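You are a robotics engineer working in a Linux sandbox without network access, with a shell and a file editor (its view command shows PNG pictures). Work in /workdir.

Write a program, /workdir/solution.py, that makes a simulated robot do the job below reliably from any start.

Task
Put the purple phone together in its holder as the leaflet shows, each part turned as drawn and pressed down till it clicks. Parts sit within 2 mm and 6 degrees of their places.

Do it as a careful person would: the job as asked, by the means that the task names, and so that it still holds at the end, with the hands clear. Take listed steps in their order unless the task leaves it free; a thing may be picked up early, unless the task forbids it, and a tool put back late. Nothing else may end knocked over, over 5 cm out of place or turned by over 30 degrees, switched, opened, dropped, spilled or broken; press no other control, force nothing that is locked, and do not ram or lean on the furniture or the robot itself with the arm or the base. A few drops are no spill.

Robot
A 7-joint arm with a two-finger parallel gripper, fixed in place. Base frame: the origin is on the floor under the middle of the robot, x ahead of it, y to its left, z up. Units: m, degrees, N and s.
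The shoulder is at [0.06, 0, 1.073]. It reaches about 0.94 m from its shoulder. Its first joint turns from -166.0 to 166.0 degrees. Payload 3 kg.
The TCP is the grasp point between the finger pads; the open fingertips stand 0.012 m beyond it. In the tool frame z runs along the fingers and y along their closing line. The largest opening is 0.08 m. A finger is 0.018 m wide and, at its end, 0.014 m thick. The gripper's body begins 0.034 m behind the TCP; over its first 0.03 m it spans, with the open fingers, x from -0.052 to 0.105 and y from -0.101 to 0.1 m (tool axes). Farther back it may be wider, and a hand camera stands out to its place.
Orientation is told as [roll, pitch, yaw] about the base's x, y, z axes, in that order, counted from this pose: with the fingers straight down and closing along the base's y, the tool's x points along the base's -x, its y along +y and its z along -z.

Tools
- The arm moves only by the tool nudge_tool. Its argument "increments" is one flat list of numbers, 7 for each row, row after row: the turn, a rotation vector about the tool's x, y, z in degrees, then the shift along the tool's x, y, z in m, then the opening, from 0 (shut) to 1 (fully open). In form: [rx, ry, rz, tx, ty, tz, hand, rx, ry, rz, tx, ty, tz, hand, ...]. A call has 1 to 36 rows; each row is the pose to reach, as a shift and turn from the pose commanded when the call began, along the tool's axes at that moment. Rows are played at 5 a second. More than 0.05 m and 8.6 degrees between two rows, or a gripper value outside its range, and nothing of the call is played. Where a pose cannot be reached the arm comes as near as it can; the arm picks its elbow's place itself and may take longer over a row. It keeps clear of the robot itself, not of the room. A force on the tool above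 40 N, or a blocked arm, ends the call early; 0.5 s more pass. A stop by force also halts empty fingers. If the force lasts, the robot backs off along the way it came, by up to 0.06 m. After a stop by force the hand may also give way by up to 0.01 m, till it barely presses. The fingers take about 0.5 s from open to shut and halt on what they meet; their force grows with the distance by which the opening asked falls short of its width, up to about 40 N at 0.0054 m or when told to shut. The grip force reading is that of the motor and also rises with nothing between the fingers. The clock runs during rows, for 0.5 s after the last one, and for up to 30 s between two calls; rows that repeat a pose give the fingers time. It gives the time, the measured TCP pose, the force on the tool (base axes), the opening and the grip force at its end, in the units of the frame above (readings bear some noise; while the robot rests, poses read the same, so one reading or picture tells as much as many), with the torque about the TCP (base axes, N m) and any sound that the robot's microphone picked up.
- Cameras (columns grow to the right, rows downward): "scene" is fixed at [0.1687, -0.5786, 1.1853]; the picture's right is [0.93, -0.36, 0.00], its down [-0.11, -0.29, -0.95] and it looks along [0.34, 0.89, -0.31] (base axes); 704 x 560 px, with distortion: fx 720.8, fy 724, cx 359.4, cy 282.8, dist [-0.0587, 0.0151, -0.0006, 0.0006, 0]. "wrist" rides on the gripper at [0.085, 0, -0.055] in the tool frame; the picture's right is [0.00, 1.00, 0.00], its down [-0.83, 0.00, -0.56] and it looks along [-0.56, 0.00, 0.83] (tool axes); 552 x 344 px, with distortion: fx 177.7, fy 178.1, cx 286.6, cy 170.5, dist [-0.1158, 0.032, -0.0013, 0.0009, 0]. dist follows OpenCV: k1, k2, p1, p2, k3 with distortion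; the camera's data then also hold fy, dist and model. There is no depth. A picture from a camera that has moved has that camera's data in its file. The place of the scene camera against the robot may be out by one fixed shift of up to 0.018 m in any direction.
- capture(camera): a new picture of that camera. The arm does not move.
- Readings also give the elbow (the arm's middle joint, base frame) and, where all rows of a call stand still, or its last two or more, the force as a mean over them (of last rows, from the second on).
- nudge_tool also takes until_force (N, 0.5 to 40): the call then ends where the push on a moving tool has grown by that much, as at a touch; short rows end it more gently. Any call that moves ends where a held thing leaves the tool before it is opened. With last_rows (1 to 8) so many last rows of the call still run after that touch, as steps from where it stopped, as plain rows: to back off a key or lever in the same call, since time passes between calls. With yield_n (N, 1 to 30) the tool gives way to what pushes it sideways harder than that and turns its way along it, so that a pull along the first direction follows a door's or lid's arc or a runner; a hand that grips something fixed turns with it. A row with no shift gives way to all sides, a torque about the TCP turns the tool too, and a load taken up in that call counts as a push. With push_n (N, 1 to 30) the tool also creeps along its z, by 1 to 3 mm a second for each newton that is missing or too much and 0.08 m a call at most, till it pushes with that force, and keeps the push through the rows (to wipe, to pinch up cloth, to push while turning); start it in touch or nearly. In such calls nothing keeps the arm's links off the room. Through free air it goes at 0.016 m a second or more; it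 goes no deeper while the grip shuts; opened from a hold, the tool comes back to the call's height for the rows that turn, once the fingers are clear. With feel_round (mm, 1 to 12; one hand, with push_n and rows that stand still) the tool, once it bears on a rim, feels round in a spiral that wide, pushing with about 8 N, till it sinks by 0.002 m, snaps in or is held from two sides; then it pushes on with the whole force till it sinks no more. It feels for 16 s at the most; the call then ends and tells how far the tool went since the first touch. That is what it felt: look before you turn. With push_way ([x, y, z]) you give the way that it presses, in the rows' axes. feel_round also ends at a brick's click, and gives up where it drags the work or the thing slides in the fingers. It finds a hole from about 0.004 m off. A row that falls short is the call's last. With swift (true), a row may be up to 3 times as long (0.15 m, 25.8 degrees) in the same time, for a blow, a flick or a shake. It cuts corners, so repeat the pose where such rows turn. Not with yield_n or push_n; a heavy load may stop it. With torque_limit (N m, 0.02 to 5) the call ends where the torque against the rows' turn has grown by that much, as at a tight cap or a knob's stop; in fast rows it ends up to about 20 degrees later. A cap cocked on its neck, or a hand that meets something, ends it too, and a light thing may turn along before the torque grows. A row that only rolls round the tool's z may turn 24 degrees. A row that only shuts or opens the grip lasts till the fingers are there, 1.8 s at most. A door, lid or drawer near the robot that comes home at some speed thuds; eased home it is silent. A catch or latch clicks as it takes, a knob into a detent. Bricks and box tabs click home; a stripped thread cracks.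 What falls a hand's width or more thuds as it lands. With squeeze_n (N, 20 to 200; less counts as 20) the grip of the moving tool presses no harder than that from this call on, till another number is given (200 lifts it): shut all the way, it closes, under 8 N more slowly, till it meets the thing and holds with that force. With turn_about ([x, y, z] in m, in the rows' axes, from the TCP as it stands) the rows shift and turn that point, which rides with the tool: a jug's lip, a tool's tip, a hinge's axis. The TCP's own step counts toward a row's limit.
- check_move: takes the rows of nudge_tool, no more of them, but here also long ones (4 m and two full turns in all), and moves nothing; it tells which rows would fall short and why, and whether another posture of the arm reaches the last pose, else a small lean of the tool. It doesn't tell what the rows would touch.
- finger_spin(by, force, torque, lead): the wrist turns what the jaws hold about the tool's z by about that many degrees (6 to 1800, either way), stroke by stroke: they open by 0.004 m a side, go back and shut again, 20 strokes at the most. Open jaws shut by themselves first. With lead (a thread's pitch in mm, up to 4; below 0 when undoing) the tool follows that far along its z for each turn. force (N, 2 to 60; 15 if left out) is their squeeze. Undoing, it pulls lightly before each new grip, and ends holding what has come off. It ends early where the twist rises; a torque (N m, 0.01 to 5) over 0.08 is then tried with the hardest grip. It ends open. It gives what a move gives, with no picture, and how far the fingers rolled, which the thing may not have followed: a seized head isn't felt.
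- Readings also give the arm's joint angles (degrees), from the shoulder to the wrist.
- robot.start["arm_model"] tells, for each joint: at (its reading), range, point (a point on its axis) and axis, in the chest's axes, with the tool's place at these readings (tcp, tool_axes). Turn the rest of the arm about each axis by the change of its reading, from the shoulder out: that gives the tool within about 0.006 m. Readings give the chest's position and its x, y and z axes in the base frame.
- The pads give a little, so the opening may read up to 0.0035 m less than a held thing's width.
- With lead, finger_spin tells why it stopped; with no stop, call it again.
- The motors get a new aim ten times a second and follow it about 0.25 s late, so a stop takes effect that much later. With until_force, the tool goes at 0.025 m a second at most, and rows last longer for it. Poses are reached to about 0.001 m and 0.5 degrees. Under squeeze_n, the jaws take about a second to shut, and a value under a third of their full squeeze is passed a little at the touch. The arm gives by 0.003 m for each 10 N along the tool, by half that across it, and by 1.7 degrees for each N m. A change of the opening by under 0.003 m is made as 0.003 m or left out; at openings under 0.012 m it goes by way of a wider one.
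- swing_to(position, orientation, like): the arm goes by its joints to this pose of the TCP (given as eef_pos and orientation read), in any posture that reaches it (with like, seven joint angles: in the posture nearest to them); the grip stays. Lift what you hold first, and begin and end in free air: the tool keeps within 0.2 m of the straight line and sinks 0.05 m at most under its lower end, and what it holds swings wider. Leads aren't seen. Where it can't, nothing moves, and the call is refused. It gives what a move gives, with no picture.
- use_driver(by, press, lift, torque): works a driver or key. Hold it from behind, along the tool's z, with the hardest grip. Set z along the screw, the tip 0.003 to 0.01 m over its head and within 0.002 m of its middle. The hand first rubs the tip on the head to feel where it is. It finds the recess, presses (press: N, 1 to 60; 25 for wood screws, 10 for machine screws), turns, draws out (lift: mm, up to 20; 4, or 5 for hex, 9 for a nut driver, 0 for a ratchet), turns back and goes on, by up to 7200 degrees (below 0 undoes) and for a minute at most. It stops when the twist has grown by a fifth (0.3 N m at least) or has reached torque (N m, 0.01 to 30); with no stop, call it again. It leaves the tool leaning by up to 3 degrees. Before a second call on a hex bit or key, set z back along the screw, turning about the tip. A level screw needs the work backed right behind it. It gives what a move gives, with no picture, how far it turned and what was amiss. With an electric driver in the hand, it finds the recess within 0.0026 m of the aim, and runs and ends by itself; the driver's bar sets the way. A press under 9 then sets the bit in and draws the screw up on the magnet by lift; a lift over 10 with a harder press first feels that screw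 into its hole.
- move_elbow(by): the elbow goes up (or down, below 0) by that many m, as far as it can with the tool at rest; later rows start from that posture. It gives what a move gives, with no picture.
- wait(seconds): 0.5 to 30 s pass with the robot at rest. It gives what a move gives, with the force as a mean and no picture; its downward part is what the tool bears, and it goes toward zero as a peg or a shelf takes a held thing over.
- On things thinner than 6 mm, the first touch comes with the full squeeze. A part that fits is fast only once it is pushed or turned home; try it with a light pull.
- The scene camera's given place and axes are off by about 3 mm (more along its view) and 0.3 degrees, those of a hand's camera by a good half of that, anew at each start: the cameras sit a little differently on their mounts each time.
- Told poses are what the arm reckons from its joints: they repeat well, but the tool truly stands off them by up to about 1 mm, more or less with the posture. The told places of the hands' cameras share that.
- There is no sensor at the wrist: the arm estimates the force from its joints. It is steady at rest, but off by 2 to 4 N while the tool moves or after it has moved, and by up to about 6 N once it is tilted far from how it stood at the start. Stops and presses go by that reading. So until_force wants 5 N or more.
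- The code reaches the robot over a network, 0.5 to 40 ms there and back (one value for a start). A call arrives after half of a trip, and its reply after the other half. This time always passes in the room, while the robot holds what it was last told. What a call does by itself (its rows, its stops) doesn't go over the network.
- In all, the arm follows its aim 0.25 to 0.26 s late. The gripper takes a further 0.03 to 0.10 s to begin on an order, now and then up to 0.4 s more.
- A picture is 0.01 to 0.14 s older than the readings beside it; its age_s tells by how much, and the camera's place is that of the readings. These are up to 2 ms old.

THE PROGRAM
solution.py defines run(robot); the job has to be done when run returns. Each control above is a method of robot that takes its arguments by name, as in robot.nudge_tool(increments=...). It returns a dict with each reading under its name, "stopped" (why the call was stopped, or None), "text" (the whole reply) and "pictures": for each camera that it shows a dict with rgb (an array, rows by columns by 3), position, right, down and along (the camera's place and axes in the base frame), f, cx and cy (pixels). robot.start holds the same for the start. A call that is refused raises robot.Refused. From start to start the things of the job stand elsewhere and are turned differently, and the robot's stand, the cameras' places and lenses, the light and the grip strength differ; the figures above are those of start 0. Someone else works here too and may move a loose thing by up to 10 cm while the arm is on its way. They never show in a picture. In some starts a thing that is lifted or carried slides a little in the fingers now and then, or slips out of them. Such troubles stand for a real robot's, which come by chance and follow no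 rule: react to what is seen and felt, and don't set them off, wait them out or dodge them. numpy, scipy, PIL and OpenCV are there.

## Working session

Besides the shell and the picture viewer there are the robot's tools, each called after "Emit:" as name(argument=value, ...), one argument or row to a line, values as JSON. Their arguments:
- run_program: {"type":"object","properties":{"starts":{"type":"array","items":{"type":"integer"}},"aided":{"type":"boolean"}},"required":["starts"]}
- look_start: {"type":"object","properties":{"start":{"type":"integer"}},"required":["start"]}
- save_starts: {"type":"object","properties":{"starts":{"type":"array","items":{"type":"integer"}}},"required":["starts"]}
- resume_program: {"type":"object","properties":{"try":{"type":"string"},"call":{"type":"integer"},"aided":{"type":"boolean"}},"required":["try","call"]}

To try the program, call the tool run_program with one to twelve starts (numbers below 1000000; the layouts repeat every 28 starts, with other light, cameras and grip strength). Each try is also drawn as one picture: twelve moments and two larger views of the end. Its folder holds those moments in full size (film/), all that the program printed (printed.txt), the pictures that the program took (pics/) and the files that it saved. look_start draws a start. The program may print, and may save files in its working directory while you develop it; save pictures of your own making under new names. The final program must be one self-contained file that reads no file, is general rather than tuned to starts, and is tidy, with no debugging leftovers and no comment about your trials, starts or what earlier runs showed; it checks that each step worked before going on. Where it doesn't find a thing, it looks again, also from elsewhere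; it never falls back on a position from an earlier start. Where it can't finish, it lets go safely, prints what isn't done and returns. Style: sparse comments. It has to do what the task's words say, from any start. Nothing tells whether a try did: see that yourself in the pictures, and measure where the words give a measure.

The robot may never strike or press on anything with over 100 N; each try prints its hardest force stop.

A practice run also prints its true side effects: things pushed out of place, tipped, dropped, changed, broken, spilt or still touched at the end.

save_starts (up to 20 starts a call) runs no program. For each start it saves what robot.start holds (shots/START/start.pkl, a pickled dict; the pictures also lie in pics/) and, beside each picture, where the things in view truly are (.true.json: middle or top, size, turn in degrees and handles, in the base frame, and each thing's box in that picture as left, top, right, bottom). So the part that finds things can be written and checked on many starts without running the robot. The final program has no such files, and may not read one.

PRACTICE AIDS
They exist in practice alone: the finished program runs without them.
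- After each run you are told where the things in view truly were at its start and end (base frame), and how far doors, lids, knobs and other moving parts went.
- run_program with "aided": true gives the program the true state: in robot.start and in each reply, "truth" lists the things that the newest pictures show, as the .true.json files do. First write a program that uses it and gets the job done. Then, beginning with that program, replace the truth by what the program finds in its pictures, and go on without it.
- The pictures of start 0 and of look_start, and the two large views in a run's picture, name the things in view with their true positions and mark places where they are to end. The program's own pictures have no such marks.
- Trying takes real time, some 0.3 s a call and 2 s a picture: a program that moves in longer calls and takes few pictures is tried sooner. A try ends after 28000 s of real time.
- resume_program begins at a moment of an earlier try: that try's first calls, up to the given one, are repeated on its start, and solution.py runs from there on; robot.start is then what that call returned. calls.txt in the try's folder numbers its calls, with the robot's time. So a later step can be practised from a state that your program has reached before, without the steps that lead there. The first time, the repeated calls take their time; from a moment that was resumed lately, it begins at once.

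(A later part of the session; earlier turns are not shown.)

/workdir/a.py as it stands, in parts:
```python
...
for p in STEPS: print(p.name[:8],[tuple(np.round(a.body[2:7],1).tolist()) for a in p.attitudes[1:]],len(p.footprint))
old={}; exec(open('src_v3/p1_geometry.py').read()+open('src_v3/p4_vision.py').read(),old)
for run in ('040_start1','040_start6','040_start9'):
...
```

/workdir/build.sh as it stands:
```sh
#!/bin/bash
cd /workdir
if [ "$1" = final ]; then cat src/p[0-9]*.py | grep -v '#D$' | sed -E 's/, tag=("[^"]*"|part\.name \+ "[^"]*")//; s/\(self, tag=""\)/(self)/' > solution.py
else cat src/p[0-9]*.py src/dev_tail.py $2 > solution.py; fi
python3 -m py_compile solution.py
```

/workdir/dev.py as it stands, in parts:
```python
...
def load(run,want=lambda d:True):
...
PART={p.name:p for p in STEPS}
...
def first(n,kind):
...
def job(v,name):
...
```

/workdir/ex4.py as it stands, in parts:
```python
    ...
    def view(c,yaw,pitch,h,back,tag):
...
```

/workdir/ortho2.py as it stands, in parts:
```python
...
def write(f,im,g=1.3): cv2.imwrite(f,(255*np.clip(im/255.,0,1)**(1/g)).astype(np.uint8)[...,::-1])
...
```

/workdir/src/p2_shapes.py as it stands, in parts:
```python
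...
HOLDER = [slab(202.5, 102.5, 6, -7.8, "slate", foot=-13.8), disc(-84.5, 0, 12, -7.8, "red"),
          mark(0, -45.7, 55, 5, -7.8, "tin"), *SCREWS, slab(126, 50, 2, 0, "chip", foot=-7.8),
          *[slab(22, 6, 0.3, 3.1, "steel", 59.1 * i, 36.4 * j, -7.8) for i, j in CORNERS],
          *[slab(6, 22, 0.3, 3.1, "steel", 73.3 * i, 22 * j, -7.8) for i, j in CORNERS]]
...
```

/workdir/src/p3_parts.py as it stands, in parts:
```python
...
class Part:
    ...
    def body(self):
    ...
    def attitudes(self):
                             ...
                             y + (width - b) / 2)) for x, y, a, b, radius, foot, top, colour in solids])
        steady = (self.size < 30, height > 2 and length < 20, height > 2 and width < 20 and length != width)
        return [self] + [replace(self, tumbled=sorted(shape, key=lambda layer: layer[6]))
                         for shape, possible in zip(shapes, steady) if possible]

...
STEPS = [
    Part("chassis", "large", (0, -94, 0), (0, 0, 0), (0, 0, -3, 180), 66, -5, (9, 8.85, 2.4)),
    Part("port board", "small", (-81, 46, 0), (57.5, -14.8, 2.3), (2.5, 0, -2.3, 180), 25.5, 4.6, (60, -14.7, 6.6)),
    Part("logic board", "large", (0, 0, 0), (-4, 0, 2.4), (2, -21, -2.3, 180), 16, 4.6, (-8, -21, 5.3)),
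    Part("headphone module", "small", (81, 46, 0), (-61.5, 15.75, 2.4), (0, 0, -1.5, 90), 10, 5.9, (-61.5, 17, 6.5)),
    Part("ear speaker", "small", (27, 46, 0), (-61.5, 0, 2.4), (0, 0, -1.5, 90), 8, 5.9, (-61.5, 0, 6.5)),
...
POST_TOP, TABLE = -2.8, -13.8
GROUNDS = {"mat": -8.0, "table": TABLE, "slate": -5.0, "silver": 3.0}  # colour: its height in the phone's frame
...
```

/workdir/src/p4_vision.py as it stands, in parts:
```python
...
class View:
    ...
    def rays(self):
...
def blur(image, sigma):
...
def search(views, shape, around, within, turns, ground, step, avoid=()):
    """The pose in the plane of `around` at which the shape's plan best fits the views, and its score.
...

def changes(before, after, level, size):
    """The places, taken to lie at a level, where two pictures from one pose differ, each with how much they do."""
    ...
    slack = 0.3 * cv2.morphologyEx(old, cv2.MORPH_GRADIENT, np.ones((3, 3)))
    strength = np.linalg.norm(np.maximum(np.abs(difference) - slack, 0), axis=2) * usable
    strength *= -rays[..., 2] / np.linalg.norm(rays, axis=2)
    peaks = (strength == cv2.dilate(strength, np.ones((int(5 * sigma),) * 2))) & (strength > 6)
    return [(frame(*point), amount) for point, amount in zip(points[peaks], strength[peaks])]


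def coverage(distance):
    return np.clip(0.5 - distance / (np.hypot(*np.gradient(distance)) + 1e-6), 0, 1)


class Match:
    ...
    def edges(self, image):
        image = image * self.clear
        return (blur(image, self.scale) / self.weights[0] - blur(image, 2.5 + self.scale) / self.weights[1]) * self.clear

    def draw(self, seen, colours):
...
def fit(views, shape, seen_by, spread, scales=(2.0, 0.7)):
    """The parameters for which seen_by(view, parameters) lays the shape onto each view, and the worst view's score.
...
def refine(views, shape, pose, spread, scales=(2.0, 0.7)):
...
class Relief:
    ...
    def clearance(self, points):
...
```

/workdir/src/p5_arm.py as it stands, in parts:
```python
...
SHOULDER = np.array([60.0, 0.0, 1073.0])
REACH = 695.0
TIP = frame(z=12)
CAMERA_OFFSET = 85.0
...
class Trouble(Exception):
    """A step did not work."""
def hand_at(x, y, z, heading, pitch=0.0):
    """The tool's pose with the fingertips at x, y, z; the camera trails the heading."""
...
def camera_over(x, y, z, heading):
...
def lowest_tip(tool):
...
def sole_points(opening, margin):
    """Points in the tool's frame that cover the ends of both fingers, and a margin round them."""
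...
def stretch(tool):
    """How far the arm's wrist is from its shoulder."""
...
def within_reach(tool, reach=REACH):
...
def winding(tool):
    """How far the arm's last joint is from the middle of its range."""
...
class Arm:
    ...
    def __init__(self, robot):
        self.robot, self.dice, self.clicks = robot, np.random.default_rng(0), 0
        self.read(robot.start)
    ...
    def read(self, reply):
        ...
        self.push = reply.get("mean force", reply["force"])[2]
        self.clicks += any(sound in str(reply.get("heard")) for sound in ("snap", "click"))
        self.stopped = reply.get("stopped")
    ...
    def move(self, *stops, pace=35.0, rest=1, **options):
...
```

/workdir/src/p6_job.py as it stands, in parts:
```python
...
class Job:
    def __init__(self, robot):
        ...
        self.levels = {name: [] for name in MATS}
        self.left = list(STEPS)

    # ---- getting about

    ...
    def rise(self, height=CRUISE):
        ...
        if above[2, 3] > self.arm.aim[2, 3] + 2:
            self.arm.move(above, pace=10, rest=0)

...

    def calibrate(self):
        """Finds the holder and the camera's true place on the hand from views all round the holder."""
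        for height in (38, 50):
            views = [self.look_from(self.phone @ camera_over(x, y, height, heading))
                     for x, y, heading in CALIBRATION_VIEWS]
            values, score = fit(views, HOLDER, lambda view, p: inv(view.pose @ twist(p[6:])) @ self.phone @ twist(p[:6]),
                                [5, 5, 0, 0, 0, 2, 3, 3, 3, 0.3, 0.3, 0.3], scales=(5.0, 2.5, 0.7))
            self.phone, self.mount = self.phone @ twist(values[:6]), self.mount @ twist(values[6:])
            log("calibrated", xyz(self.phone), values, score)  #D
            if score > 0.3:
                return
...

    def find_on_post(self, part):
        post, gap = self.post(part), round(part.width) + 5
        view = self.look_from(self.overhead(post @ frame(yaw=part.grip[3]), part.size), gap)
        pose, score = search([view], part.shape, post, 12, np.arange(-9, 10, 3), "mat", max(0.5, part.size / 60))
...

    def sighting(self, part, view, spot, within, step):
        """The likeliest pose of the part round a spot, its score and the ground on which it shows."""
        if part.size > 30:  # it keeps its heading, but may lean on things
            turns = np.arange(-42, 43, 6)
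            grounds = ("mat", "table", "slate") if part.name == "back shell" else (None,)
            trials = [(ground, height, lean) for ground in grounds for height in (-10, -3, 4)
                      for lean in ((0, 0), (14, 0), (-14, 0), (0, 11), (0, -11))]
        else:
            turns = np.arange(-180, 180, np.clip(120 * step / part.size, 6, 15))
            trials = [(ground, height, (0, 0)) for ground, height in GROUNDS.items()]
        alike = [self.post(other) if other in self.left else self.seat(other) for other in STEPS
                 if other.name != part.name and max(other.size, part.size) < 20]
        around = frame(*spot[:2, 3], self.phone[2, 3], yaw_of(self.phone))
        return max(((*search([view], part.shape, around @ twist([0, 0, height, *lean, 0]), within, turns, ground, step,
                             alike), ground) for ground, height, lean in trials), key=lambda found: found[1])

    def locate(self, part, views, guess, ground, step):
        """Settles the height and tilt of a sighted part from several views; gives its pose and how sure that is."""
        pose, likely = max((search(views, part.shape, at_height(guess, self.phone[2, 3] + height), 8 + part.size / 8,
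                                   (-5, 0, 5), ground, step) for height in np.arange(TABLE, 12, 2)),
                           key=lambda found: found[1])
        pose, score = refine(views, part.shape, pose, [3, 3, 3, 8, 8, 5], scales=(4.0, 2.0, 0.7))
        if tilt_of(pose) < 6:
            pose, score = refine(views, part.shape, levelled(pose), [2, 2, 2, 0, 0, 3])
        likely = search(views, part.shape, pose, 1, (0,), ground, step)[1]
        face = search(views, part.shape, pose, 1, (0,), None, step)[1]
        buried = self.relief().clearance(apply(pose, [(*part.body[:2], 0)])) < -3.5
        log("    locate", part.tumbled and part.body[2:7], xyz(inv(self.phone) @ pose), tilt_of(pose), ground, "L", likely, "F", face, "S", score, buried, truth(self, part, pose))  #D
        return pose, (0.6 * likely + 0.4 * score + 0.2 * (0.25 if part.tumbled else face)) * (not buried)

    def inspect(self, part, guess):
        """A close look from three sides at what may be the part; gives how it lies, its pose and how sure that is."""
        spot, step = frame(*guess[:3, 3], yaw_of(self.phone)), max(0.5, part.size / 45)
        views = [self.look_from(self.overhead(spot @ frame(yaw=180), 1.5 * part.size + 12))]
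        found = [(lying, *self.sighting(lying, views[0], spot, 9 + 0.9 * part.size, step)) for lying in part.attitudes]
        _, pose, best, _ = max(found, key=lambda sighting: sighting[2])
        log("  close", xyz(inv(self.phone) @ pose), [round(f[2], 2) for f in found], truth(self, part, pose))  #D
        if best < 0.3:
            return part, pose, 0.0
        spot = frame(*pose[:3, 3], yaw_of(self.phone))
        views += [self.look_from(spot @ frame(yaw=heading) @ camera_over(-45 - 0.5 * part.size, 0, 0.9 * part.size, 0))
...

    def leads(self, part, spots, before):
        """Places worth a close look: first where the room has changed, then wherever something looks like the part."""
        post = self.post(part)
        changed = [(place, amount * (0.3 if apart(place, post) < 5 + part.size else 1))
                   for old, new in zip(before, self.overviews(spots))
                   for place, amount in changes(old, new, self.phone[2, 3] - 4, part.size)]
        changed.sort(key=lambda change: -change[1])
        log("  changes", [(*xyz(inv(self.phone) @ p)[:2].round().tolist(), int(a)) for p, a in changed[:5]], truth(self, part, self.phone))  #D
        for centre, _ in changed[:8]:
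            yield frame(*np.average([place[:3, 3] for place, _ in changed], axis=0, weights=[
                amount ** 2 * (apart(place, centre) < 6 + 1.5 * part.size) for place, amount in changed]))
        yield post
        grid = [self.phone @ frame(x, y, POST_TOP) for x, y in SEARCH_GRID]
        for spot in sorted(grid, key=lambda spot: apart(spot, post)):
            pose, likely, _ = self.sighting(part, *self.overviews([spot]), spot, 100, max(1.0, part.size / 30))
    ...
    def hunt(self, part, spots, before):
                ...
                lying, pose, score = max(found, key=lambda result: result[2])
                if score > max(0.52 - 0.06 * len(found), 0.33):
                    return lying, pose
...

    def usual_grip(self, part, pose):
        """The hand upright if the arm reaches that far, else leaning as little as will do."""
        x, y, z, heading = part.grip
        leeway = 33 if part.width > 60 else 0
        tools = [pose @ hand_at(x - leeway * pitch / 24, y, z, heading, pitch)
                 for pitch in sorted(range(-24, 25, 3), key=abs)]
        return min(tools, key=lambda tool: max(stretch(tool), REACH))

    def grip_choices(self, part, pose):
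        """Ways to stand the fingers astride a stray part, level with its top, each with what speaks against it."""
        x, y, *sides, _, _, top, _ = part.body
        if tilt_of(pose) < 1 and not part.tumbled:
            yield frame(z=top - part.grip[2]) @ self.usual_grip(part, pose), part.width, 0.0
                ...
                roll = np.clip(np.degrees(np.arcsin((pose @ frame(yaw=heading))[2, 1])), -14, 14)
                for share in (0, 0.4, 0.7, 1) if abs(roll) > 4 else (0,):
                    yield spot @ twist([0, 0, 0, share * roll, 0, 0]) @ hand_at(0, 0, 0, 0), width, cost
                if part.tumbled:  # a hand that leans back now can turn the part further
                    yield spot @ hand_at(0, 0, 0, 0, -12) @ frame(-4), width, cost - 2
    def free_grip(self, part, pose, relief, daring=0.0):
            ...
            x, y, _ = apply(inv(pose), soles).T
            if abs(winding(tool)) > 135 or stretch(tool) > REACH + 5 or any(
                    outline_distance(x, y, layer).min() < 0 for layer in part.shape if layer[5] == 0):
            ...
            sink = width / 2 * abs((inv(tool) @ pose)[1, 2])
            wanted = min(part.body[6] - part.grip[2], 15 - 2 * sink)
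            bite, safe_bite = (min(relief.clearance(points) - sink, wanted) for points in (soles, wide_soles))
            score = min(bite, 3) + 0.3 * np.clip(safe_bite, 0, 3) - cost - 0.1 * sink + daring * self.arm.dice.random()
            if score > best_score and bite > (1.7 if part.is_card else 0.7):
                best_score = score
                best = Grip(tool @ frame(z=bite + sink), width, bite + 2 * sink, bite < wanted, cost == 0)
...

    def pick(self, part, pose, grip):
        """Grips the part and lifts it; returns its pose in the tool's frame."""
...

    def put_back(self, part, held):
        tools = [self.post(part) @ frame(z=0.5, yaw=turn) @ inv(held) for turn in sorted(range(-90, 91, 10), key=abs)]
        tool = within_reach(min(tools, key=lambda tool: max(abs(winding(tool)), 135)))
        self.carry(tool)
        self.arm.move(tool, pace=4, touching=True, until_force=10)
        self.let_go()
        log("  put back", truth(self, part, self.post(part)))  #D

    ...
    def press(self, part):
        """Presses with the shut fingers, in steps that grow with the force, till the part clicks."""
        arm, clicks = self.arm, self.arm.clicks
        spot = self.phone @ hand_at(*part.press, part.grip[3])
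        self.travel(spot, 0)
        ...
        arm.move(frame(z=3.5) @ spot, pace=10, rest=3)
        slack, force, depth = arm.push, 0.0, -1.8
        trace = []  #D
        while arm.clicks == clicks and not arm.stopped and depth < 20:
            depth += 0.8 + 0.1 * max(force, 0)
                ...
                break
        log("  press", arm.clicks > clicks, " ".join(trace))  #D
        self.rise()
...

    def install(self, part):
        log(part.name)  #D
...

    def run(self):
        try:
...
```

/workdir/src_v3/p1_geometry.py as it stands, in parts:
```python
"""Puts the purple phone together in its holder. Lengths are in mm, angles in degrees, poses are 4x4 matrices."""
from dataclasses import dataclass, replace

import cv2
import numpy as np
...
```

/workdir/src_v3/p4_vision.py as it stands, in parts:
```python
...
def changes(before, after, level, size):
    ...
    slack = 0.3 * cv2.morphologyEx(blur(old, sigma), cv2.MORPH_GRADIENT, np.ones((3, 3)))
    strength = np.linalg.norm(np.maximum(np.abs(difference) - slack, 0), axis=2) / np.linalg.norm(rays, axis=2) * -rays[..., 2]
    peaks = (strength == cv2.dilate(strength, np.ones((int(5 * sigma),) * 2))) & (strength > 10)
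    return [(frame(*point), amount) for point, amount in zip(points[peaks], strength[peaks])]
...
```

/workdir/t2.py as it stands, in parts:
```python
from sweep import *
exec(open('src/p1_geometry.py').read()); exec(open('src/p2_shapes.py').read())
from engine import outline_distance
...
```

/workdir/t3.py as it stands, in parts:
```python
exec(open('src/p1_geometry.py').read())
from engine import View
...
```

```bash
cd /workdir && cat > ed.py <<'E'
def sub(p,old,new):
    s=open(p).read(); assert s.count(old)>=1,(p,old); open(p,'w').write(s.replace(old,new))
def between(p,a,b,new):
    s=open(p).read(); i=s.index(a); j=s.index(b,i); open(p,'w').write(s[:i]+new+s[j:])
P2,P3,P4,P5,P6='src/p2_shapes.py','src/p3_parts.py','src/p4_vision.py','src/p5_arm.py','src/p6_job.py'
E
python3 - <<'E'
from ed import *
s=open('src_v3/p4_vision.py').read(); old=s[s.index('def changes'):s.index('def coverage')]
old=old.replace("    strength = np.linalg.norm(np.maximum(np.abs(difference) - slack, 0), axis=2) / np.linalg.norm(rays, axis=2) * -rays[..., 2]\n",
"    strength = np.linalg.norm(np.maximum(np.abs(difference) - slack, 0), axis=2)\n    strength *= -rays[..., 2] / np.linalg.norm(rays, axis=2)\n")
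between(P4,'def changes','def coverage',old)
sub(P4,"        return (blur(image, self.scale) / self.weights[0] - blur(image, 2.5 + self.scale) / self.weights[1]) * self.clear\n",
"        fine, coarse = self.weights\n        return (blur(image, self.scale) / fine - blur(image, 2.5 + self.scale) / coarse) * self.clear\n")
sub(P3,"steady = (self.size < 30, height","steady = (True, height")
sub(P3,"if possible]","if possible and self.size < 30]")
between(P6,"    def calibrate","            self.phone, self.mount =",'''    def calibrate(self):
        """Finds the holder and the camera's true place on the hand from views all round the holder."""
        def seen_by(view, guess):
            return inv(view.pose @ twist(guess[6:])) @ self.phone @ twist(guess[:6])

        for height in (38, 50):
            views = [self.look_from(self.phone @ camera_over(x, y, height, heading))
                     for x, y, heading in CALIBRATION_VIEWS]
            values, score = fit(views, HOLDER, seen_by, [5, 5, 0, 0, 0, 2, 3, 3, 3, 0.3, 0.3, 0.3], (5.0, 2.5, 0.7))
''')
between(P6,"    def find_on_post","        view = self.look_from(self.overhead(post @","""    def find_on_post(self, part, post):
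        gap = round(part.width) + 5
""")
between(P6,"    def sighting","    def inspect",'''    def sighting(self, part, view, spot, within, step):
        """The likeliest pose of the part round a spot, its score and the ground on which it shows."""
        if part.size > 30:  # it keeps its heading, but may lean on things
            turns = np.arange(-42, 43, 6)
            grounds = ("mat", "table", "slate") if part.name == "back shell" else (None,)
            trials = [(ground, height, lean) for ground in grounds for height in (-10, -3, 4)
                      for lean in ((0, 0), (14, 0), (-14, 0), (0, 11), (0, -11))]
        else:
            turns = np.arange(-180, 180, np.clip(120 * step / part.size, 6, 15))
            trials = [(ground, height, (0, 0)) for ground, height in GROUNDS.items()]
            trials += [(None, 7, (0, 0))] * (not part.tumbled and apart(spot, self.phone) < 85)
        alike = [self.post(other) if other in self.left else self.seat(other) for other in STEPS
                 if other.name != part.name and max(other.size, part.size) < 20]
        around, found = frame(*spot[:2, 3], self.phone[2, 3], yaw_of(self.phone)), []
        for ground, height, lean in trials:
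            pose, likely = search([view], part.shape, around @ twist([0, 0, height, *lean, 0]), within, turns, ground,
                                  step, alike)
            found.append((pose, likely - 0.15 * (ground is None and part.size < 30), ground))
        return max(found, key=lambda sighting: sighting[1])

    def locate(self, part, views, guess, ground, step):
        """Settles the height and tilt of a sighted part from several views; gives its pose and how sure that is."""
        relief = self.relief()
        pose, likely = max((search(views, part.shape, at_height(guess, self.phone[2, 3] + height), 8 + part.size / 8,
                                   (-5, 0, 5), ground, step) for height in np.arange(TABLE, 12, 2)),
                           key=lambda found: found[1])
        tilted, _ = refine(views, part.shape, pose, [3, 3, 3, 8, 8, 5], scales=(4.0, 2.0, 0.7))
        under = relief.under(apply(pose, part.footprint))
        flat = np.ptp(under) == 0 and abs(pose[2, 3] - under.max()) < 3
        if flat or tilt_of(tilted) < 6:
            pose, score = refine(views, part.shape, levelled(pose if flat else tilted), [2, 2, 2, 0, 0, 3])
        else:
            pose, score = refine(views, part.shape, tilted, [1, 1, 1, 2, 2, 2], scales=(0.7,))
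        likely = search(views, part.shape, pose, 1, (0,), ground, step)[1]
        face = search(views, part.shape, pose, 1, (0,), None, step)[1]
        buried = relief.clearance(apply(pose, [(*part.body[:2], 0)])) < -3.5
        log("    locate", part.tumbled and np.array(part.body[2:7]), xyz(inv(self.phone) @ pose), tilt_of(pose), ground, "L", likely, "F", face, "S", score, buried, flat, truth(self, part, pose))  #D
        if flat:
            pose = at_height(pose, under.max())
        return pose, (0.6 * likely + 0.4 * score + 0.2 * (0.25 if part.tumbled else face)) * (not buried)

''')
between(P6,"    def leads","        grid = [",'''    def leads(self, part, spots, before):
        """Places worth a close look: first where the room has changed, then wherever something looks like the part."""
        post, last = self.post(part), self.arm.last_shut @ TIP
        changed = [(place, amount * (0.3 if apart(place, post) < 5 + part.size else 1))
                   for old, new in zip(before, self.overviews(spots))
                   for place, amount in changes(old, new, self.phone[2, 3] - 4, part.size)]
        likely = sorted([*changed, (post, 30), (last, 18)],
                        key=lambda lead: -lead[1] / (1 + (apart(lead[0], last) / (60 + part.size)) ** 2))
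        log("  changes", [(*xyz(inv(self.phone) @ p)[:2].round().tolist(), int(a)) for p, a in likely[:5]], truth(self, part, self.phone))  #D
        for centre, _ in likely[:8]:
            yield frame(*np.average([place[:3, 3] for place, _ in likely], axis=0, weights=[
                amount ** 2 * (apart(place, centre) < 6 + 1.5 * part.size) for place, amount in likely]))
        yield post
''')
sub(P6,"key=lambda spot: apart(spot, post)):","key=lambda spot: apart(spot, last)):")
sub(P6,"max(0.52 - 0.06 * len(found), 0.33)","max(0.64 - 0.06 * len(found), 0.33)")
between(P6,"    def usual_grip","    def grip_choices",'''    def usual_grip(self, part, pose):
        """The hand upright if the arm reaches that far, else leaning as little as will do."""
        x, y, z, heading = part.grip
        leeway = 33 if part.width > 60 else 0
        tools = [pose @ hand_at(x - leeway * pitch / 24, y, z, heading, pitch)
                 for pitch in sorted(range(-24, 25, 3), key=abs)]
        tool = min(tools, key=lambda tool: max(stretch(tool), REACH))
        if leeway and stretch(tool) > FULL_REACH:  # by its near end, and higher so as to clear the holder's guides
            tool = pose @ hand_at(56, y, 1.7, heading, -24)
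        return tool

''')
sub(P5,"REACH = 695.0\n","REACH, FULL_REACH = 695.0, 712.0  # from the shoulder to the wrist, at ease and at most\n")
sub(P6,"stretch(tool) > REACH + 5 or any(","stretch(tool) > FULL_REACH or any(")
sub(P6,"wanted = min(part.body[6] - part.grip[2], 15 - 2 * sink)","wanted = min(part.body[6] - (-2 if part.tumbled else part.grip[2]), 15 - 2 * sink)")
sub(P6,"- cost - 0.1 * sink + daring * self.arm.dice.random()\n            if score > best_score and bite > (1.7 if part.is_card else 0.7):",
       "- cost - 0.1 * sink\n            score += daring * self.arm.dice.random()\n            if score > best_score and bite > (1.7 if part.is_card else 0.6):")
sub(P6,'''    def pick(self, part, pose, grip):''','''    def drag_ways(self, part, pose, relief):
        """Straight ways along which the shut fingers can drag the part, each as a list of the part's and their poses."""
        square = self.mats[part.mat] if apart(pose, self.phone) > 120 else self.phone
        turn = wrap(yaw_of(square) - yaw_of(pose), 90) * part.is_card
        top = levelled(pose @ frame(*part.body[:2], part.body[6]))
        sunk = np.minimum((points := apply(pose, part.footprint))[:, 2] - relief.under(points), 0)
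        fingers = [top @ frame(yaw=heading) @ hand_at(x, y, 0, 0) for x, y in sorted(
            ((x, y) for x in (0, -7, 7) for y in (0, -11, 11)), key=lambda at: np.hypot(*at)) for heading in (180, 90, 270, 0)]
        fingers = [tool for tool in fingers if abs(winding(tool)) < 110 and stretch(tool) < FULL_REACH]
        for bearing in np.radians(yaw_of(square) + np.arange(0, 360, 45)):
            way, usable = [], fingers
            for distance in range(0, 160, 2):
                shift = frame(distance * np.cos(bearing), distance * np.sin(bearing)) @ top @ frame(
                    yaw=turn * min(distance / 10, 1)) @ inv(top)
                points = apply(shift @ pose, part.footprint)
                usable = [tool for tool in usable if relief.clearance(apply(shift @ tool, sole_points(2, 2))) > -0.1]
                if not usable or (points[:, 2] - relief.under(points) < sunk - 1).any():
                    break
                way.append((shift, usable[0]))
                if relief.under((shift @ top)[:3, 3]) < relief.under(top[:3, 3]) - 1:
                    break
            yield way

    def make_room(self, part, pose, relief):
        """Drags a part that can't be gripped where it lies away from what is in the way, or a card over an edge."""
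        plans = []
        for way in self.drag_ways(part, pose, relief):
            for index, (shift, _) in enumerate(way):
                moved = shift @ pose
                if not part.is_card:
                    moved = at_height(levelled(moved), relief.under(apply(moved, part.footprint)).max())
                if index > 1 and self.free_grip(part, moved, relief):
                    plans.append(way[:index + (3 if part.is_card else 6)])
                    break
        if not plans:
            raise Trouble(f"there is no room for the fingers beside the {part.name}")
        way = min(plans, key=lambda plan: len(plan) + 10 * self.arm.dice.random())
        tool = way[-1][1]
        self.travel(tool, 0)
        self.arm.move(frame(z=3 + part.size * np.sin(np.radians(tilt_of(pose)))) @ tool, pace=5, until_force=8)
        self.arm.feel_down(lowest_tip(tool) - 3)
        stops = [shift @ self.arm.aim for shift, _ in way]
        self.arm.move(stops[min(5, len(way) - 1)], stops[-1], pace=5, touching=True, push_n=5)
        self.rise()
        log("  slid", xyz(inv(pose) @ way[-1][0] @ pose), "to", xyz(inv(self.phone) @ way[-1][0] @ pose), truth(self, part, way[-1][0] @ pose))  #D

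    def pick(self, part, pose, grip):''')
between(P6,"    def put_back","        self.carry(tool)\n",'''    def put_down(self, part, held, post):
        tools = [post @ frame(z=0.5, yaw=turn) @ inv(held) for turn in sorted(range(-90, 91, 10), key=abs)]
        tool = within_reach(min(tools, key=lambda tool: max(abs(winding(tool)), 135)))
''')
sub(P6,'truth(self, part, self.post(part)))  #D','truth(self, part, post))  #D')
between(P6,"    def install","    def run(self):",'''    def press_home(self, part):
        clicks, proud = self.arm.clicks, self.press(part)
        return self.check_chassis(proud) if part is STEPS[0] else self.arm.clicks > clicks

    def put_in(self, part, held):
        clicks = self.arm.clicks
        self.place(part, held)
        return self.arm.clicks > clicks or self.press_home(part)

    def recover(self, part, lying, pose, attempt):
        """One step with a part that is not on its post; gives the post that it is put on, or True once it is home."""
        relief, seat = self.relief(), self.seat(part)
        grip = self.free_grip(lying, pose, relief, 0.7 * min(max(attempt - 1, 0), 3))
        if not lying.tumbled and apart(pose, seat) < 1.2 and tilt_of(pose) < 8 and (attempt % 3 == 1 or not grip):
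            return self.press_home(part) or None
        if not grip:
            return self.make_room(lying, pose, relief)
        log("  free grip", untwist(inv(pose) @ grip.tool @ TIP @ twist([0, 0, 0, 0, 180, 0])), grip.width, grip.depth, grip.grounded, "U" if grip.usual else "")  #D
        held = self.pick(lying, pose, grip)
        if lying.tumbled:
            return self.turn_over(part)
        if grip.usual:
            return self.put_in(part, held) or None
        post = self.post(STEPS[0] if part.mat == "large" else part)
        self.put_down(part, held, post)
        return post

    def install(self, part):
        log(part.name)  #D
        post, problem = self.post(part), "it would not go home"
        spots = [self.phone @ frame(np.sign((inv(self.phone) @ post)[0, 3]) * 20, -20, POST_TOP),
                 frame(*post[:3, 3], yaw_of(self.phone))]
        before, self.arm.last_shut = self.overviews(spots), post
        for attempt in range(ATTEMPTS):
            try:
                pose, post = self.find_on_post(part, post) if post is not None else None, None
                if pose is None:
                    post = self.recover(part, *self.hunt(part, spots, before), attempt)
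                elif stretch(tool := self.usual_grip(part, pose)) > FULL_REACH:
                    post = self.recover(part, part, pose, attempt)
                else:
                    post = self.put_in(part, self.pick(part, pose, Grip(tool, part.width))) or None
                if post is True:
                    return
            except Trouble as trouble:
                log("  TROUBLE", trouble, truth(self, part, self.phone))  #D
                post, problem = None, trouble
                self.let_go()
        raise Trouble(problem)

''')
E
grep -n "homes" src/p6*
```

```text
28:        self.mats, self.homes = {}, {}
129:        return self.mats[part.mat] @ self.homes.get(part.name, frame(x, y, 0, turn))
159:        self.homes.setdefault(part.name, inv(self.mats[part.mat]) @ pose)
```

```bash
cd /workdir && python3 - <<'E'
from ed import *
between(P6,"    def press_home","    def run(self):",'''    def put_in(self, part, held):
        self.place(part, held)
        return self.arm.clicked or self.press(part)

    def advance(self, part, attempt, spots, before):
        """Brings the part a step nearer to its place from wherever it lies; tells whether it is home."""
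        perch, self.perch = self.perch, None
        lying, pose = part, None if perch is None else self.find_on_post(part, perch)
        if pose is None:
            lying, pose = self.hunt(part, spots, before)
        elif stretch(tool := self.usual_grip(part, pose)) <= FULL_REACH:
            return self.put_in(part, self.pick(part, pose, Grip(tool, part.width)))
        relief = self.relief()
        grip = self.free_grip(lying, pose, relief, 0.7 * min(max(attempt - 1, 0), 3))
        seated = not lying.tumbled and apart(pose, self.seat(part)) < 1.2 and tilt_of(pose) < 8
        if seated and (attempt % 3 == 1 or grip is None):
            return self.press(part)
        if grip is None:
            self.make_room(lying, pose, relief)
            return False
        log("  free grip", untwist(inv(pose) @ grip.tool @ TIP @ twist([0, 0, 0, 0, 180, 0])), grip.width, grip.depth, grip.grounded, "U" if grip.usual else "")  #D
        held = self.pick(lying, pose, grip)
        if grip.usual:
            return self.put_in(part, held)
        if lying.tumbled:
            self.turn_over(part)
        else:
            self.put_down(part, held, self.post(STEPS[0] if part.mat == "large" else part))
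        return False

    def install(self, part):
        log(part.name)  #D
        post, problem = self.post(part), "it would not go home"
        spots = [self.phone @ frame(np.sign((inv(self.phone) @ post)[0, 3]) * 20, -20, POST_TOP),
                 frame(*post[:3, 3], yaw_of(self.phone))]
        before = self.overviews(spots)
        self.perch, self.arm.last_shut, self.arm.clicked = post, post, False
        for attempt in range(ATTEMPTS):
            try:
                if self.advance(part, attempt, spots, before):
                    return
            except Trouble as trouble:
                log("  TROUBLE", trouble, truth(self, part, self.phone))  #D
                problem = trouble
                self.let_go()
                if self.arm.clicked:
                    return
        raise Trouble(problem)

''')
sub(P6,"        self.left = list(STEPS)\n","        self.left = list(STEPS)\n        self.perch = None  # the post on which the part whose turn it is should be standing\n")
sub(P6,'''        self.let_go()
        log("  put back"''','''        self.let_go()
        self.perch = post
        log("  put back"''')
sub(P6,'''till the part clicks."""
        arm, clicks = self.arm, self.arm.clicks
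''','''till the part clicks; tells if it is home."""
        arm = self.arm
''')
sub(P6,"Presses with the shut fingers, in steps that grow with the force, till the part clicks; tells if it is home.","Presses with the shut fingers, in growing steps, till the part clicks; tells whether it is home.")
sub(P6,"while arm.clicks == clicks and","while not arm.clicked and")
sub(P6,'log("  press", arm.clicks > clicks,','log("  press", arm.clicked,')
sub(P6,"slack, force, depth = arm.push, 0.0, -1.8","slack, force, depth, proud = arm.push, 0.0, -1.8, 3.5")
sub(P6,"        self.rise()\n        return proud\n","        self.rise()\n        return self.check_chassis(proud) if part is STEPS[0] else arm.clicked\n")
sub(P5,"self.robot, self.dice, self.clicks = robot, np.random.default_rng(0), 0","self.robot, self.dice, self.clicked = robot, np.random.default_rng(0), False")
sub(P5,"self.clicks += any(","self.clicked |= any(")
sub(P6,"self.arm.move(above, pace=10, rest=0)","self.arm.move(above, pace=10, rest=0, touching=not self.arm.gap == 0 or empty)")
sub(P6,"self.arm.move(above, pace=10, rest=0, touching=not self.arm.gap == 0 or empty)","self.arm.move(above, pace=10, rest=0, touching=self.arm.width < 1 or self.arm.gap > 0)")
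between(P6,"                for share in (0, 0.4, 0.7, 1)","                if part.tumbled:",'''                pitches = (0, -12, -24, 24) if stretch(spot @ hand_at(0, 0, 0, 0)) > REACH else (0,)
                for share, pitch in product((0, 0.4, 0.7, 1) if abs(roll) > 4 else (0,), pitches):
                    tool = spot @ twist([0, 0, 0, share * roll, 0, 0]) @ hand_at(0, 0, 0, 0, pitch)
                    yield tool, width, cost + abs(pitch) / 40
''')
sub('src/p1_geometry.py',"from dataclasses import dataclass, replace\n","from dataclasses import dataclass, replace\nfrom itertools import product\n")
sub(P6,'''        fingers = [top @ frame(yaw=heading) @ hand_at(x, y, 0, 0) for x, y in sorted(
            ((x, y) for x in (0, -7, 7) for y in (0, -11, 11)), key=lambda at: np.hypot(*at)) for heading in (180, 90, 270, 0)]
''','''        fingers = [top @ frame(yaw=heading) @ hand_at(x, y, 0, 0)
                   for y, x, heading in product((0, -11, 11), (0, -7, 7), (180, 90, 270, 0))]
''')
sub(P6,'Straight ways along which the shut fingers can drag the part, each as a list of the part\'s and their poses.','Straight ways to drag the part with the shut fingers: shifts, each with a hand\'s pose that gets that far.')
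sub(P6,'''            self.let_go()
        self.travel(frame(z=150) @ self.raised(self.arm.aim), 80)''','''        self.let_go()
        self.arm.move(frame(z=150) @ within_reach(self.arm.aim), touching=True)''')
E
cat > x20.py <<'E'

ONLY=["chassis","logic board","square shield","memory card","micro sim","link board","pouch battery","charging coil"]
_place=Job.place; DROPPED={}; RNG=[]
def place(self,part,held):
    if not RNG: RNG.append(np.random.default_rng(int(self.mats["small"][0,3]*1000)))
    if DROPPED.get(part.name,0)<(2 if part.is_card else 1) and part.mat=="small" and "battery" not in part.name:
        DROPPED[part.name]=DROPPED.get(part.name,0)+1
        INJECT.update(drop=RNG[0].uniform(0.1,.6),width=self.arm.width)
    _place(self,part,held)
Job.place=place
_install=Job.install
def install(self,part):
    if part.name not in ONLY: SKIPPED.append(part); return
    try: _install(self,part)
    except Trouble as e:
        log("  GIVEUP",e)
        if part.name in("chassis","logic board"): raise
Job.install=install
SKIPPED=[]; _relief=Job.relief
def relief(self):
    left=self.left; self.left=left+SKIPPED
    try: return _relief(self)
    finally: self.left=left
Job.relief=relief
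ATTEMPTS=9
SEARCH_GRID=[]
E
./build.sh dev x20.py; awk 'length>120 && !/#D$/{print FILENAME": "FNR": "length}' src/p*; cat > a.py <<'E'
from dev import *
v=load('040_start4',first(1,'micro sim inspect'))[0]
J=job(v,'micro sim'); R=J.relief(); p=PART['micro sim']; rng=np.random.default_rng(1)
class Stop(Exception): pass
def travel(tool,gap): raise Stop
J.travel=travel; n=0
for k in range(14):
    pose=J.mats['small']@frame(rng.uniform(-100,90),rng.uniform(-80,20),-8,rng.uniform(-180,180))
    if np.ptp(R.under(apply(pose,p.footprint)))>0: continue
    t=time.time(); L=[len(w) for w in J.drag_ways(p,pose,R)]
    try: J.make_room(p,pose,R)
    except Stop as e:
        tb=e.__traceback__.tb_next.tb_frame.f_locals; r=[len(x) for x in tb['plans']],xyz(inv(J.mats['small'])@tb['way'][-1][0]@pose).round()
    except Trouble: r='none'
    print(xyz(inv(J.mats['small'])@pose).round(),L,r,round(time.time()-t,1))
E
python3 a.py
```

```text
[  -3.   15.   -8. -128.] [59, 15, 66, 14, 56, 10, 54, 14] ([59, 66], array([ -3., 145.,  -8., -90.])) 6.5
[ 57. -39.  -8.  18.] [28, 14, 61, 15, 80, 11, 54, 7] ([28, 54], array([111., -39.,  -8.,  -0.])) 6.1
[-61. -54.  -8.  90.] [4, 6, 68, 5, 3, 5, 22, 6] none 2.5
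[-47. -31.  -8. 173.] [80, 12, 57, 14, 30, 12, 6, 8] ([80], array([111., -31.,  -8., 180.])) 5.0
[ -2. -68.  -8.  44.] [59, 8, 2, 3, 5, 12, 12, 14] ([59], array([114., -68.,  -8.,  -0.])) 2.3
[ 48. -19.  -8. 150.] [33, 16, 51, 6, 79, 19, 37, 18] ([33], array([112., -19.,  -8., 180.])) 5.8
[-92. -27.  -8. -15.] [80, 5, 4, 5, 8, 10, 8, 11] none 2.6
```

```bash
cd /workdir && python3 - <<'E'
from ed import *
sub(P6,"for distance in range(0, 160, 2):","for distance in range(0, 230, 2):")
sub(P6,'''        plans = []
        for way in self.drag_ways(part, pose, relief):
''','''        plans, ways = [], list(self.drag_ways(part, pose, relief))
        for way in ways:
''')
sub(P6,'''        if not plans:
''','''        plans = plans or [way[:min(len(way) - 3, 14)] for way in ways if len(way) > 8]
        if not plans:
''')
E
./build.sh dev x20.py
```

```text
(no output)
```

Emit:
run_program(
  starts=[1,6],
  aided=true,
)

```text
start 1: the program crashed; ended at 213 s after 157 calls; force stops 0; side effects: none; picture: runs/044_start1/film.png
truly, at the start (base frame, m): phone chassis middle [0.473, 0.525, 0.755], turned -95.0 degrees; logic board middle [0.567, 0.516, 0.753], turned -95.0 degrees; port board middle [0.652, 0.129, 0.753], turned -86.0 degrees; selfie camera middle [0.656, 0.076, 0.753], turned -86.0 degrees; ear speaker middle [0.66, 0.022, 0.753], turned -86.0 degrees; headphone module middle [0.665, -0.032, 0.753], turned -86.0 degrees; speaker block middle [0.602, 0.126, 0.754], turned -86.0 degrees; coin motor middle [0.606, 0.072, 0.753], turned -86.0 degrees; wide camera middle [0.611, 0.018, 0.753], turned -86.0 degrees; zoom camera middle [0.615, -0.036, 0.753], turned -86.0 degrees; square shield middle [0.55, 0.121, 0.752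], turned -86.0 degrees; long shield middle [0.555, 0.068, 0.752], turned -86.0 degrees; micro sim middle [0.559, 0.014, 0.751], turned -86.0 degrees; memory card middle [0.563, -0.04, 0.751], turned -86.0 degrees; link board middle [0.499, 0.117, 0.752], turned -86.0 degrees; pouch battery middle [0.716, 0.107, 0.753], turned -86.0 degrees
truly, at the end (base frame, m): phone chassis middle [0.625, 0.309, 0.758], turned -90.0 degrees; logic board middle [0.625, 0.313, 0.758], turned -90.0 degrees; port board middle [0.652, 0.129, 0.753], turned -86.0 degrees; speaker block middle [0.602, 0.126, 0.754], turned -86.0 degrees; zoom camera middle [0.615, -0.036, 0.753], turned -86.0 degrees; square shield middle [0.522, 0.161, 0.741], turned -84.0 degrees; micro sim middle [0.559, 0.014, 0.751], turned -86.0 degrees; link board middle [0.499, 0.117, 0.752], turned -86.0 degrees; pouch battery middle [0.716, 0.107, 0.753], turned -86.0 degrees; antenna cover middle [0.503, 0.064, 0.754], turned 4.0 degrees; back shell middle [0.663, 0.507, 0.754], turned -95.0 degrees; camera bezel middle [0.507, 0.01, 0.752], turned 4.0 degrees; small parts rest middle [0.612, 0.045, 0.748], turned -86.0 degrees; large parts rest middle [0.565, 0.517, 0.748], turned -95.0 degrees; phone leaflet middle [0.902, 0.228, 0.873], turned -94.0 degrees
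CRASH

start 6: the program crashed; ended at 211 s after 151 calls; force stops 0; side effects: none; picture: runs/044_start6/film.png
truly, at the start (base frame, m): phone chassis middle [0.02, 0.676, 0.755], turned -45.0 degrees; logic board middle [0.087, 0.742, 0.753], turned -45.0 degrees; port board middle [0.379, 0.507, 0.753], turned -45.0 degrees; selfie camera middle [0.417, 0.469, 0.753], turned -45.0 degrees; ear speaker middle [0.455, 0.431, 0.753], turned -45.0 degrees; headphone module middle [0.494, 0.393, 0.753], turned -45.0 degrees; speaker block middle [0.344, 0.471, 0.754], turned -45.0 degrees; coin motor middle [0.382, 0.433, 0.753], turned -45.0 degrees; wide camera middle [0.42, 0.395, 0.753], turned -45.0 degrees; zoom camera middle [0.459, 0.357, 0.753], turned -45.0 degrees; square shield middle [0.307, 0.434, 0.752], turned -45.0 degrees; long shield middle [0.345, 0.396, 0.752], turned -45.0 degrees; micro sim middle [0.384, 0.358, 0.751], turned -45.0 degrees; memory card middle [0.422, 0.32, 0.751], turned -45.0 degrees; link board middle [0.27, 0.397, 0.752], turned -45.0 degrees; pouch battery middle [0.442, 0.532, 0.753], turned -45.0 degrees
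truly, at the end (base frame, m): phone chassis middle [0.258, 0.625, 0.758], turned -45.0 degrees; logic board middle [0.255, 0.628, 0.758], turned -45.0 degrees; port board middle [0.379, 0.507, 0.753], turned -45.0 degrees; selfie camera middle [0.417, 0.469, 0.753], turned -45.0 degrees; ear speaker middle [0.455, 0.431, 0.753], turned -45.0 degrees; headphone module middle [0.494, 0.392, 0.753], turned -45.0 degrees; speaker block middle [0.344, 0.471, 0.754], turned -45.0 degrees; coin motor middle [0.382, 0.433, 0.753], turned -45.0 degrees; wide camera middle [0.42, 0.395, 0.753], turned -45.0 degrees; zoom camera middle [0.459, 0.357, 0.753], turned -45.0 degrees; square shield middle [0.295, 0.481, 0.741], turned -46.0 degrees; long shield middle [0.345, 0.396, 0.752], turned -45.0 degrees; micro sim middle [0.384, 0.358, 0.751], turned -45.0 degrees; memory card middle [0.422, 0.32, 0.751], turned -45.0 degrees; link board middle [0.27, 0.397, 0.752], turned -45.0 degrees; pouch battery middle [0.442, 0.532, 0.753], turned -45.0 degrees
CRASH
```

```bash
cd /workdir && tail -12 runs/044_start1/log.txt | cut -c1-220; grep -h "slid\|CRASH" runs/044_start6/log.txt
```

```text
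                  ~~~~~~~~~^^^^^^^^^^^^^^^^^^^^^
  File "solution.py", line 929, in hunt
    lying, pose, score = self.inspect(part, lead)
                         ~~~~~~~~~~~~^^^^^^^^^^^^
  File "solution.py", line 889, in inspect
    found = [(lying, *self.sighting(lying, views[0], spot, 9 + 0.9 * part.size, step)) for lying in part.attitudes]
                      ~~~~~~~~~~~~~^^^^^^^^^^^^^^^^^^^^^^^^^^^^^^^^^^^^^^^^^^^^^^^^^^
  File "solution.py", line 854, in sighting
    trials += [(None, 7, (0, 0))] * (not part.tumbled and apart(spot, self.phone) < 85)
              ~~~~~~~~~~~~~~~~~~~~^~~~~~~~~~~~~~~~~~~~~~~~~~~~~~~~~~~~~~~~~~~~~~~~~~~~~
TypeError: can't multiply sequence by non-int of type 'numpy.bool'

 115   CRASH ance(part, attempt, spots, before):
```

```bash
cd /workdir && python3 - <<'E'
from ed import *
sub(P6,"            trials += [(None, 7, (0, 0))] * (not part.tumbled and apart(spot, self.phone) < 85)\n","            if not part.tumbled and apart(spot, self.phone) < 85:\n                trials.append((None, 7, (0, 0)))\n")
E
export OMP_NUM_THREADS=1 OPENBLAS_NUM_THREADS=1; python3 bench.py "" 'o["k"] in (63,92,155,159,209,214,52,194,226,229,76,53,85,143)' 2>&1 | tail; ./build.sh dev x20.py; nohup python3 bench.py "" '(K!="neg" or o["k"]%3==0)' > tmp/b1 2>&1 &
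```

```text
/workdir/src/p4_vision.py:103: RuntimeWarning: divide by zero encountered in divide
  return scores * np.minimum(area / (0.7 * counts.sum()), 1)
port boa 37 | neg 
square s 65 0 0 | neg 
long shi 79 68 66 | neg 
link boa 68 | neg 
antenna  44 37(92u!) | neg 
camera b 32(155u!) 40(159u!) 0(209u!) 21 | neg 
```

Emit:
run_program(
  starts=[1,6],
  aided=true,
)

```text
start 1: the program ran to its end; ended at 1793 s after 1201 calls; force stops 3, the hardest at 40 N; side effects: none; picture: runs/045_start1/film.png
truly, at the start (base frame, m): phone chassis middle [0.473, 0.525, 0.755], turned -95.0 degrees; logic board middle [0.567, 0.516, 0.753], turned -95.0 degrees; port board middle [0.652, 0.129, 0.753], turned -86.0 degrees; selfie camera middle [0.656, 0.076, 0.753], turned -86.0 degrees; ear speaker middle [0.66, 0.022, 0.753], turned -86.0 degrees; headphone module middle [0.665, -0.032, 0.753], turned -86.0 degrees; speaker block middle [0.602, 0.126, 0.754], turned -86.0 degrees; coin motor middle [0.606, 0.072, 0.753], turned -86.0 degrees; wide camera middle [0.611, 0.018, 0.753], turned -86.0 degrees; zoom camera middle [0.615, -0.036, 0.753], turned -86.0 degrees; square shield middle [0.55, 0.121, 0.752], turned -86.0 degrees; long shield middle [0.555, 0.068, 0.752], turned -86.0 degrees; micro sim middle [0.559, 0.014, 0.751], turned -86.0 degrees; memory card middle [0.563, -0.04, 0.751], turned -86.0 degrees; link board middle [0.499, 0.117, 0.752], turned -86.0 degrees; pouch battery middle [0.716, 0.107, 0.753], turned -86.0 degrees
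truly, at the end (base frame, m): phone chassis middle [0.625, 0.31, 0.758], turned -90.0 degrees; logic board middle [0.625, 0.314, 0.758], turned -90.0 degrees; port board middle [0.649, 0.128, 0.753], turned -86.0 degrees; selfie camera middle [0.656, 0.074, 0.753], turned -85.0 degrees; ear speaker middle [0.661, 0.02, 0.753], turned -85.0 degrees; headphone module middle [0.666, -0.034, 0.753], turned -85.0 degrees; speaker block middle [0.602, 0.123, 0.754], turned -85.0 degrees; wide camera middle [0.611, 0.016, 0.753], turned -85.0 degrees; zoom camera middle [0.617, -0.039, 0.753], turned -84.0 degrees; square shield middle [0.642, 0.353, 0.759], turned -89.0 degrees; long shield middle [0.555, 0.065, 0.752], turned -85.0 degrees; micro sim middle [0.576, 0.119, 0.743], turned 95.0 degrees; memory card middle [0.578, 0.085, 0.743], turned -87.0 degrees; link board middle [0.497, 0.112, 0.752], turned -84.0 degrees; pouch battery middle [0.634, 0.301, 0.758], turned -90.0 degrees; charging coil middle [0.634, 0.301, 0.761], turned -90.0 degrees
solution.py:352: RuntimeWarning: divide by zero encountered in divide
  return scores * np.minimum(area / (0.7 * counts.sum()), 1)

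start 6: the program ran to its end; ended at 1710 s after 1106 calls; force stops 2, the hardest at 40 N; side effects: none; picture: runs/045_start6/film.png
truly, at the start (base frame, m): phone chassis middle [0.02, 0.676, 0.755], turned -45.0 degrees; logic board middle [0.087, 0.742, 0.753], turned -45.0 degrees; port board middle [0.379, 0.507, 0.753], turned -45.0 degrees; selfie camera middle [0.417, 0.469, 0.753], turned -45.0 degrees; ear speaker middle [0.455, 0.431, 0.753], turned -45.0 degrees; headphone module middle [0.494, 0.393, 0.753], turned -45.0 degrees; speaker block middle [0.344, 0.471, 0.754], turned -45.0 degrees; coin motor middle [0.382, 0.433, 0.753], turned -45.0 degrees; wide camera middle [0.42, 0.395, 0.753], turned -45.0 degrees; zoom camera middle [0.459, 0.357, 0.753], turned -45.0 degrees; square shield middle [0.307, 0.434, 0.752], turned -45.0 degrees; long shield middle [0.345, 0.396, 0.752], turned -45.0 degrees; micro sim middle [0.384, 0.358, 0.751], turned -45.0 degrees; memory card middle [0.422, 0.32, 0.751], turned -45.0 degrees; link board middle [0.27, 0.397, 0.752], turned -45.0 degrees; pouch battery middle [0.442, 0.532, 0.753], turned -45.0 degrees
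truly, at the end (base frame, m): phone chassis middle [0.258, 0.626, 0.758], turned -45.0 degrees; logic board middle [0.255, 0.629, 0.758], turned -45.0 degrees; port board middle [0.383, 0.504, 0.753], turned -44.0 degrees; selfie camera middle [0.422, 0.466, 0.753], turned -44.0 degrees; ear speaker middle [0.46, 0.428, 0.753], turned -44.0 degrees; headphone module middle [0.5, 0.391, 0.753], turned -44.0 degrees; speaker block middle [0.348, 0.468, 0.754], turned -44.0 degrees; coin motor middle [0.387, 0.43, 0.753], turned -44.0 degrees; wide camera middle [0.426, 0.393, 0.753], turned -44.0 degrees; zoom camera middle [0.465, 0.355, 0.753], turned -44.0 degrees; square shield middle [0.239, 0.668, 0.759], turned -45.0 degrees; long shield middle [0.351, 0.393, 0.752], turned -44.0 degrees; micro sim middle [0.3, 0.464, 0.743], turned 31.0 degrees; memory card middle [0.472, 0.322, 0.743], turned -44.0 degrees; link board middle [0.277, 0.577, 0.759], turned -45.0 degrees; pouch battery middle [0.27, 0.626, 0.758], turned -45.0 degrees
```

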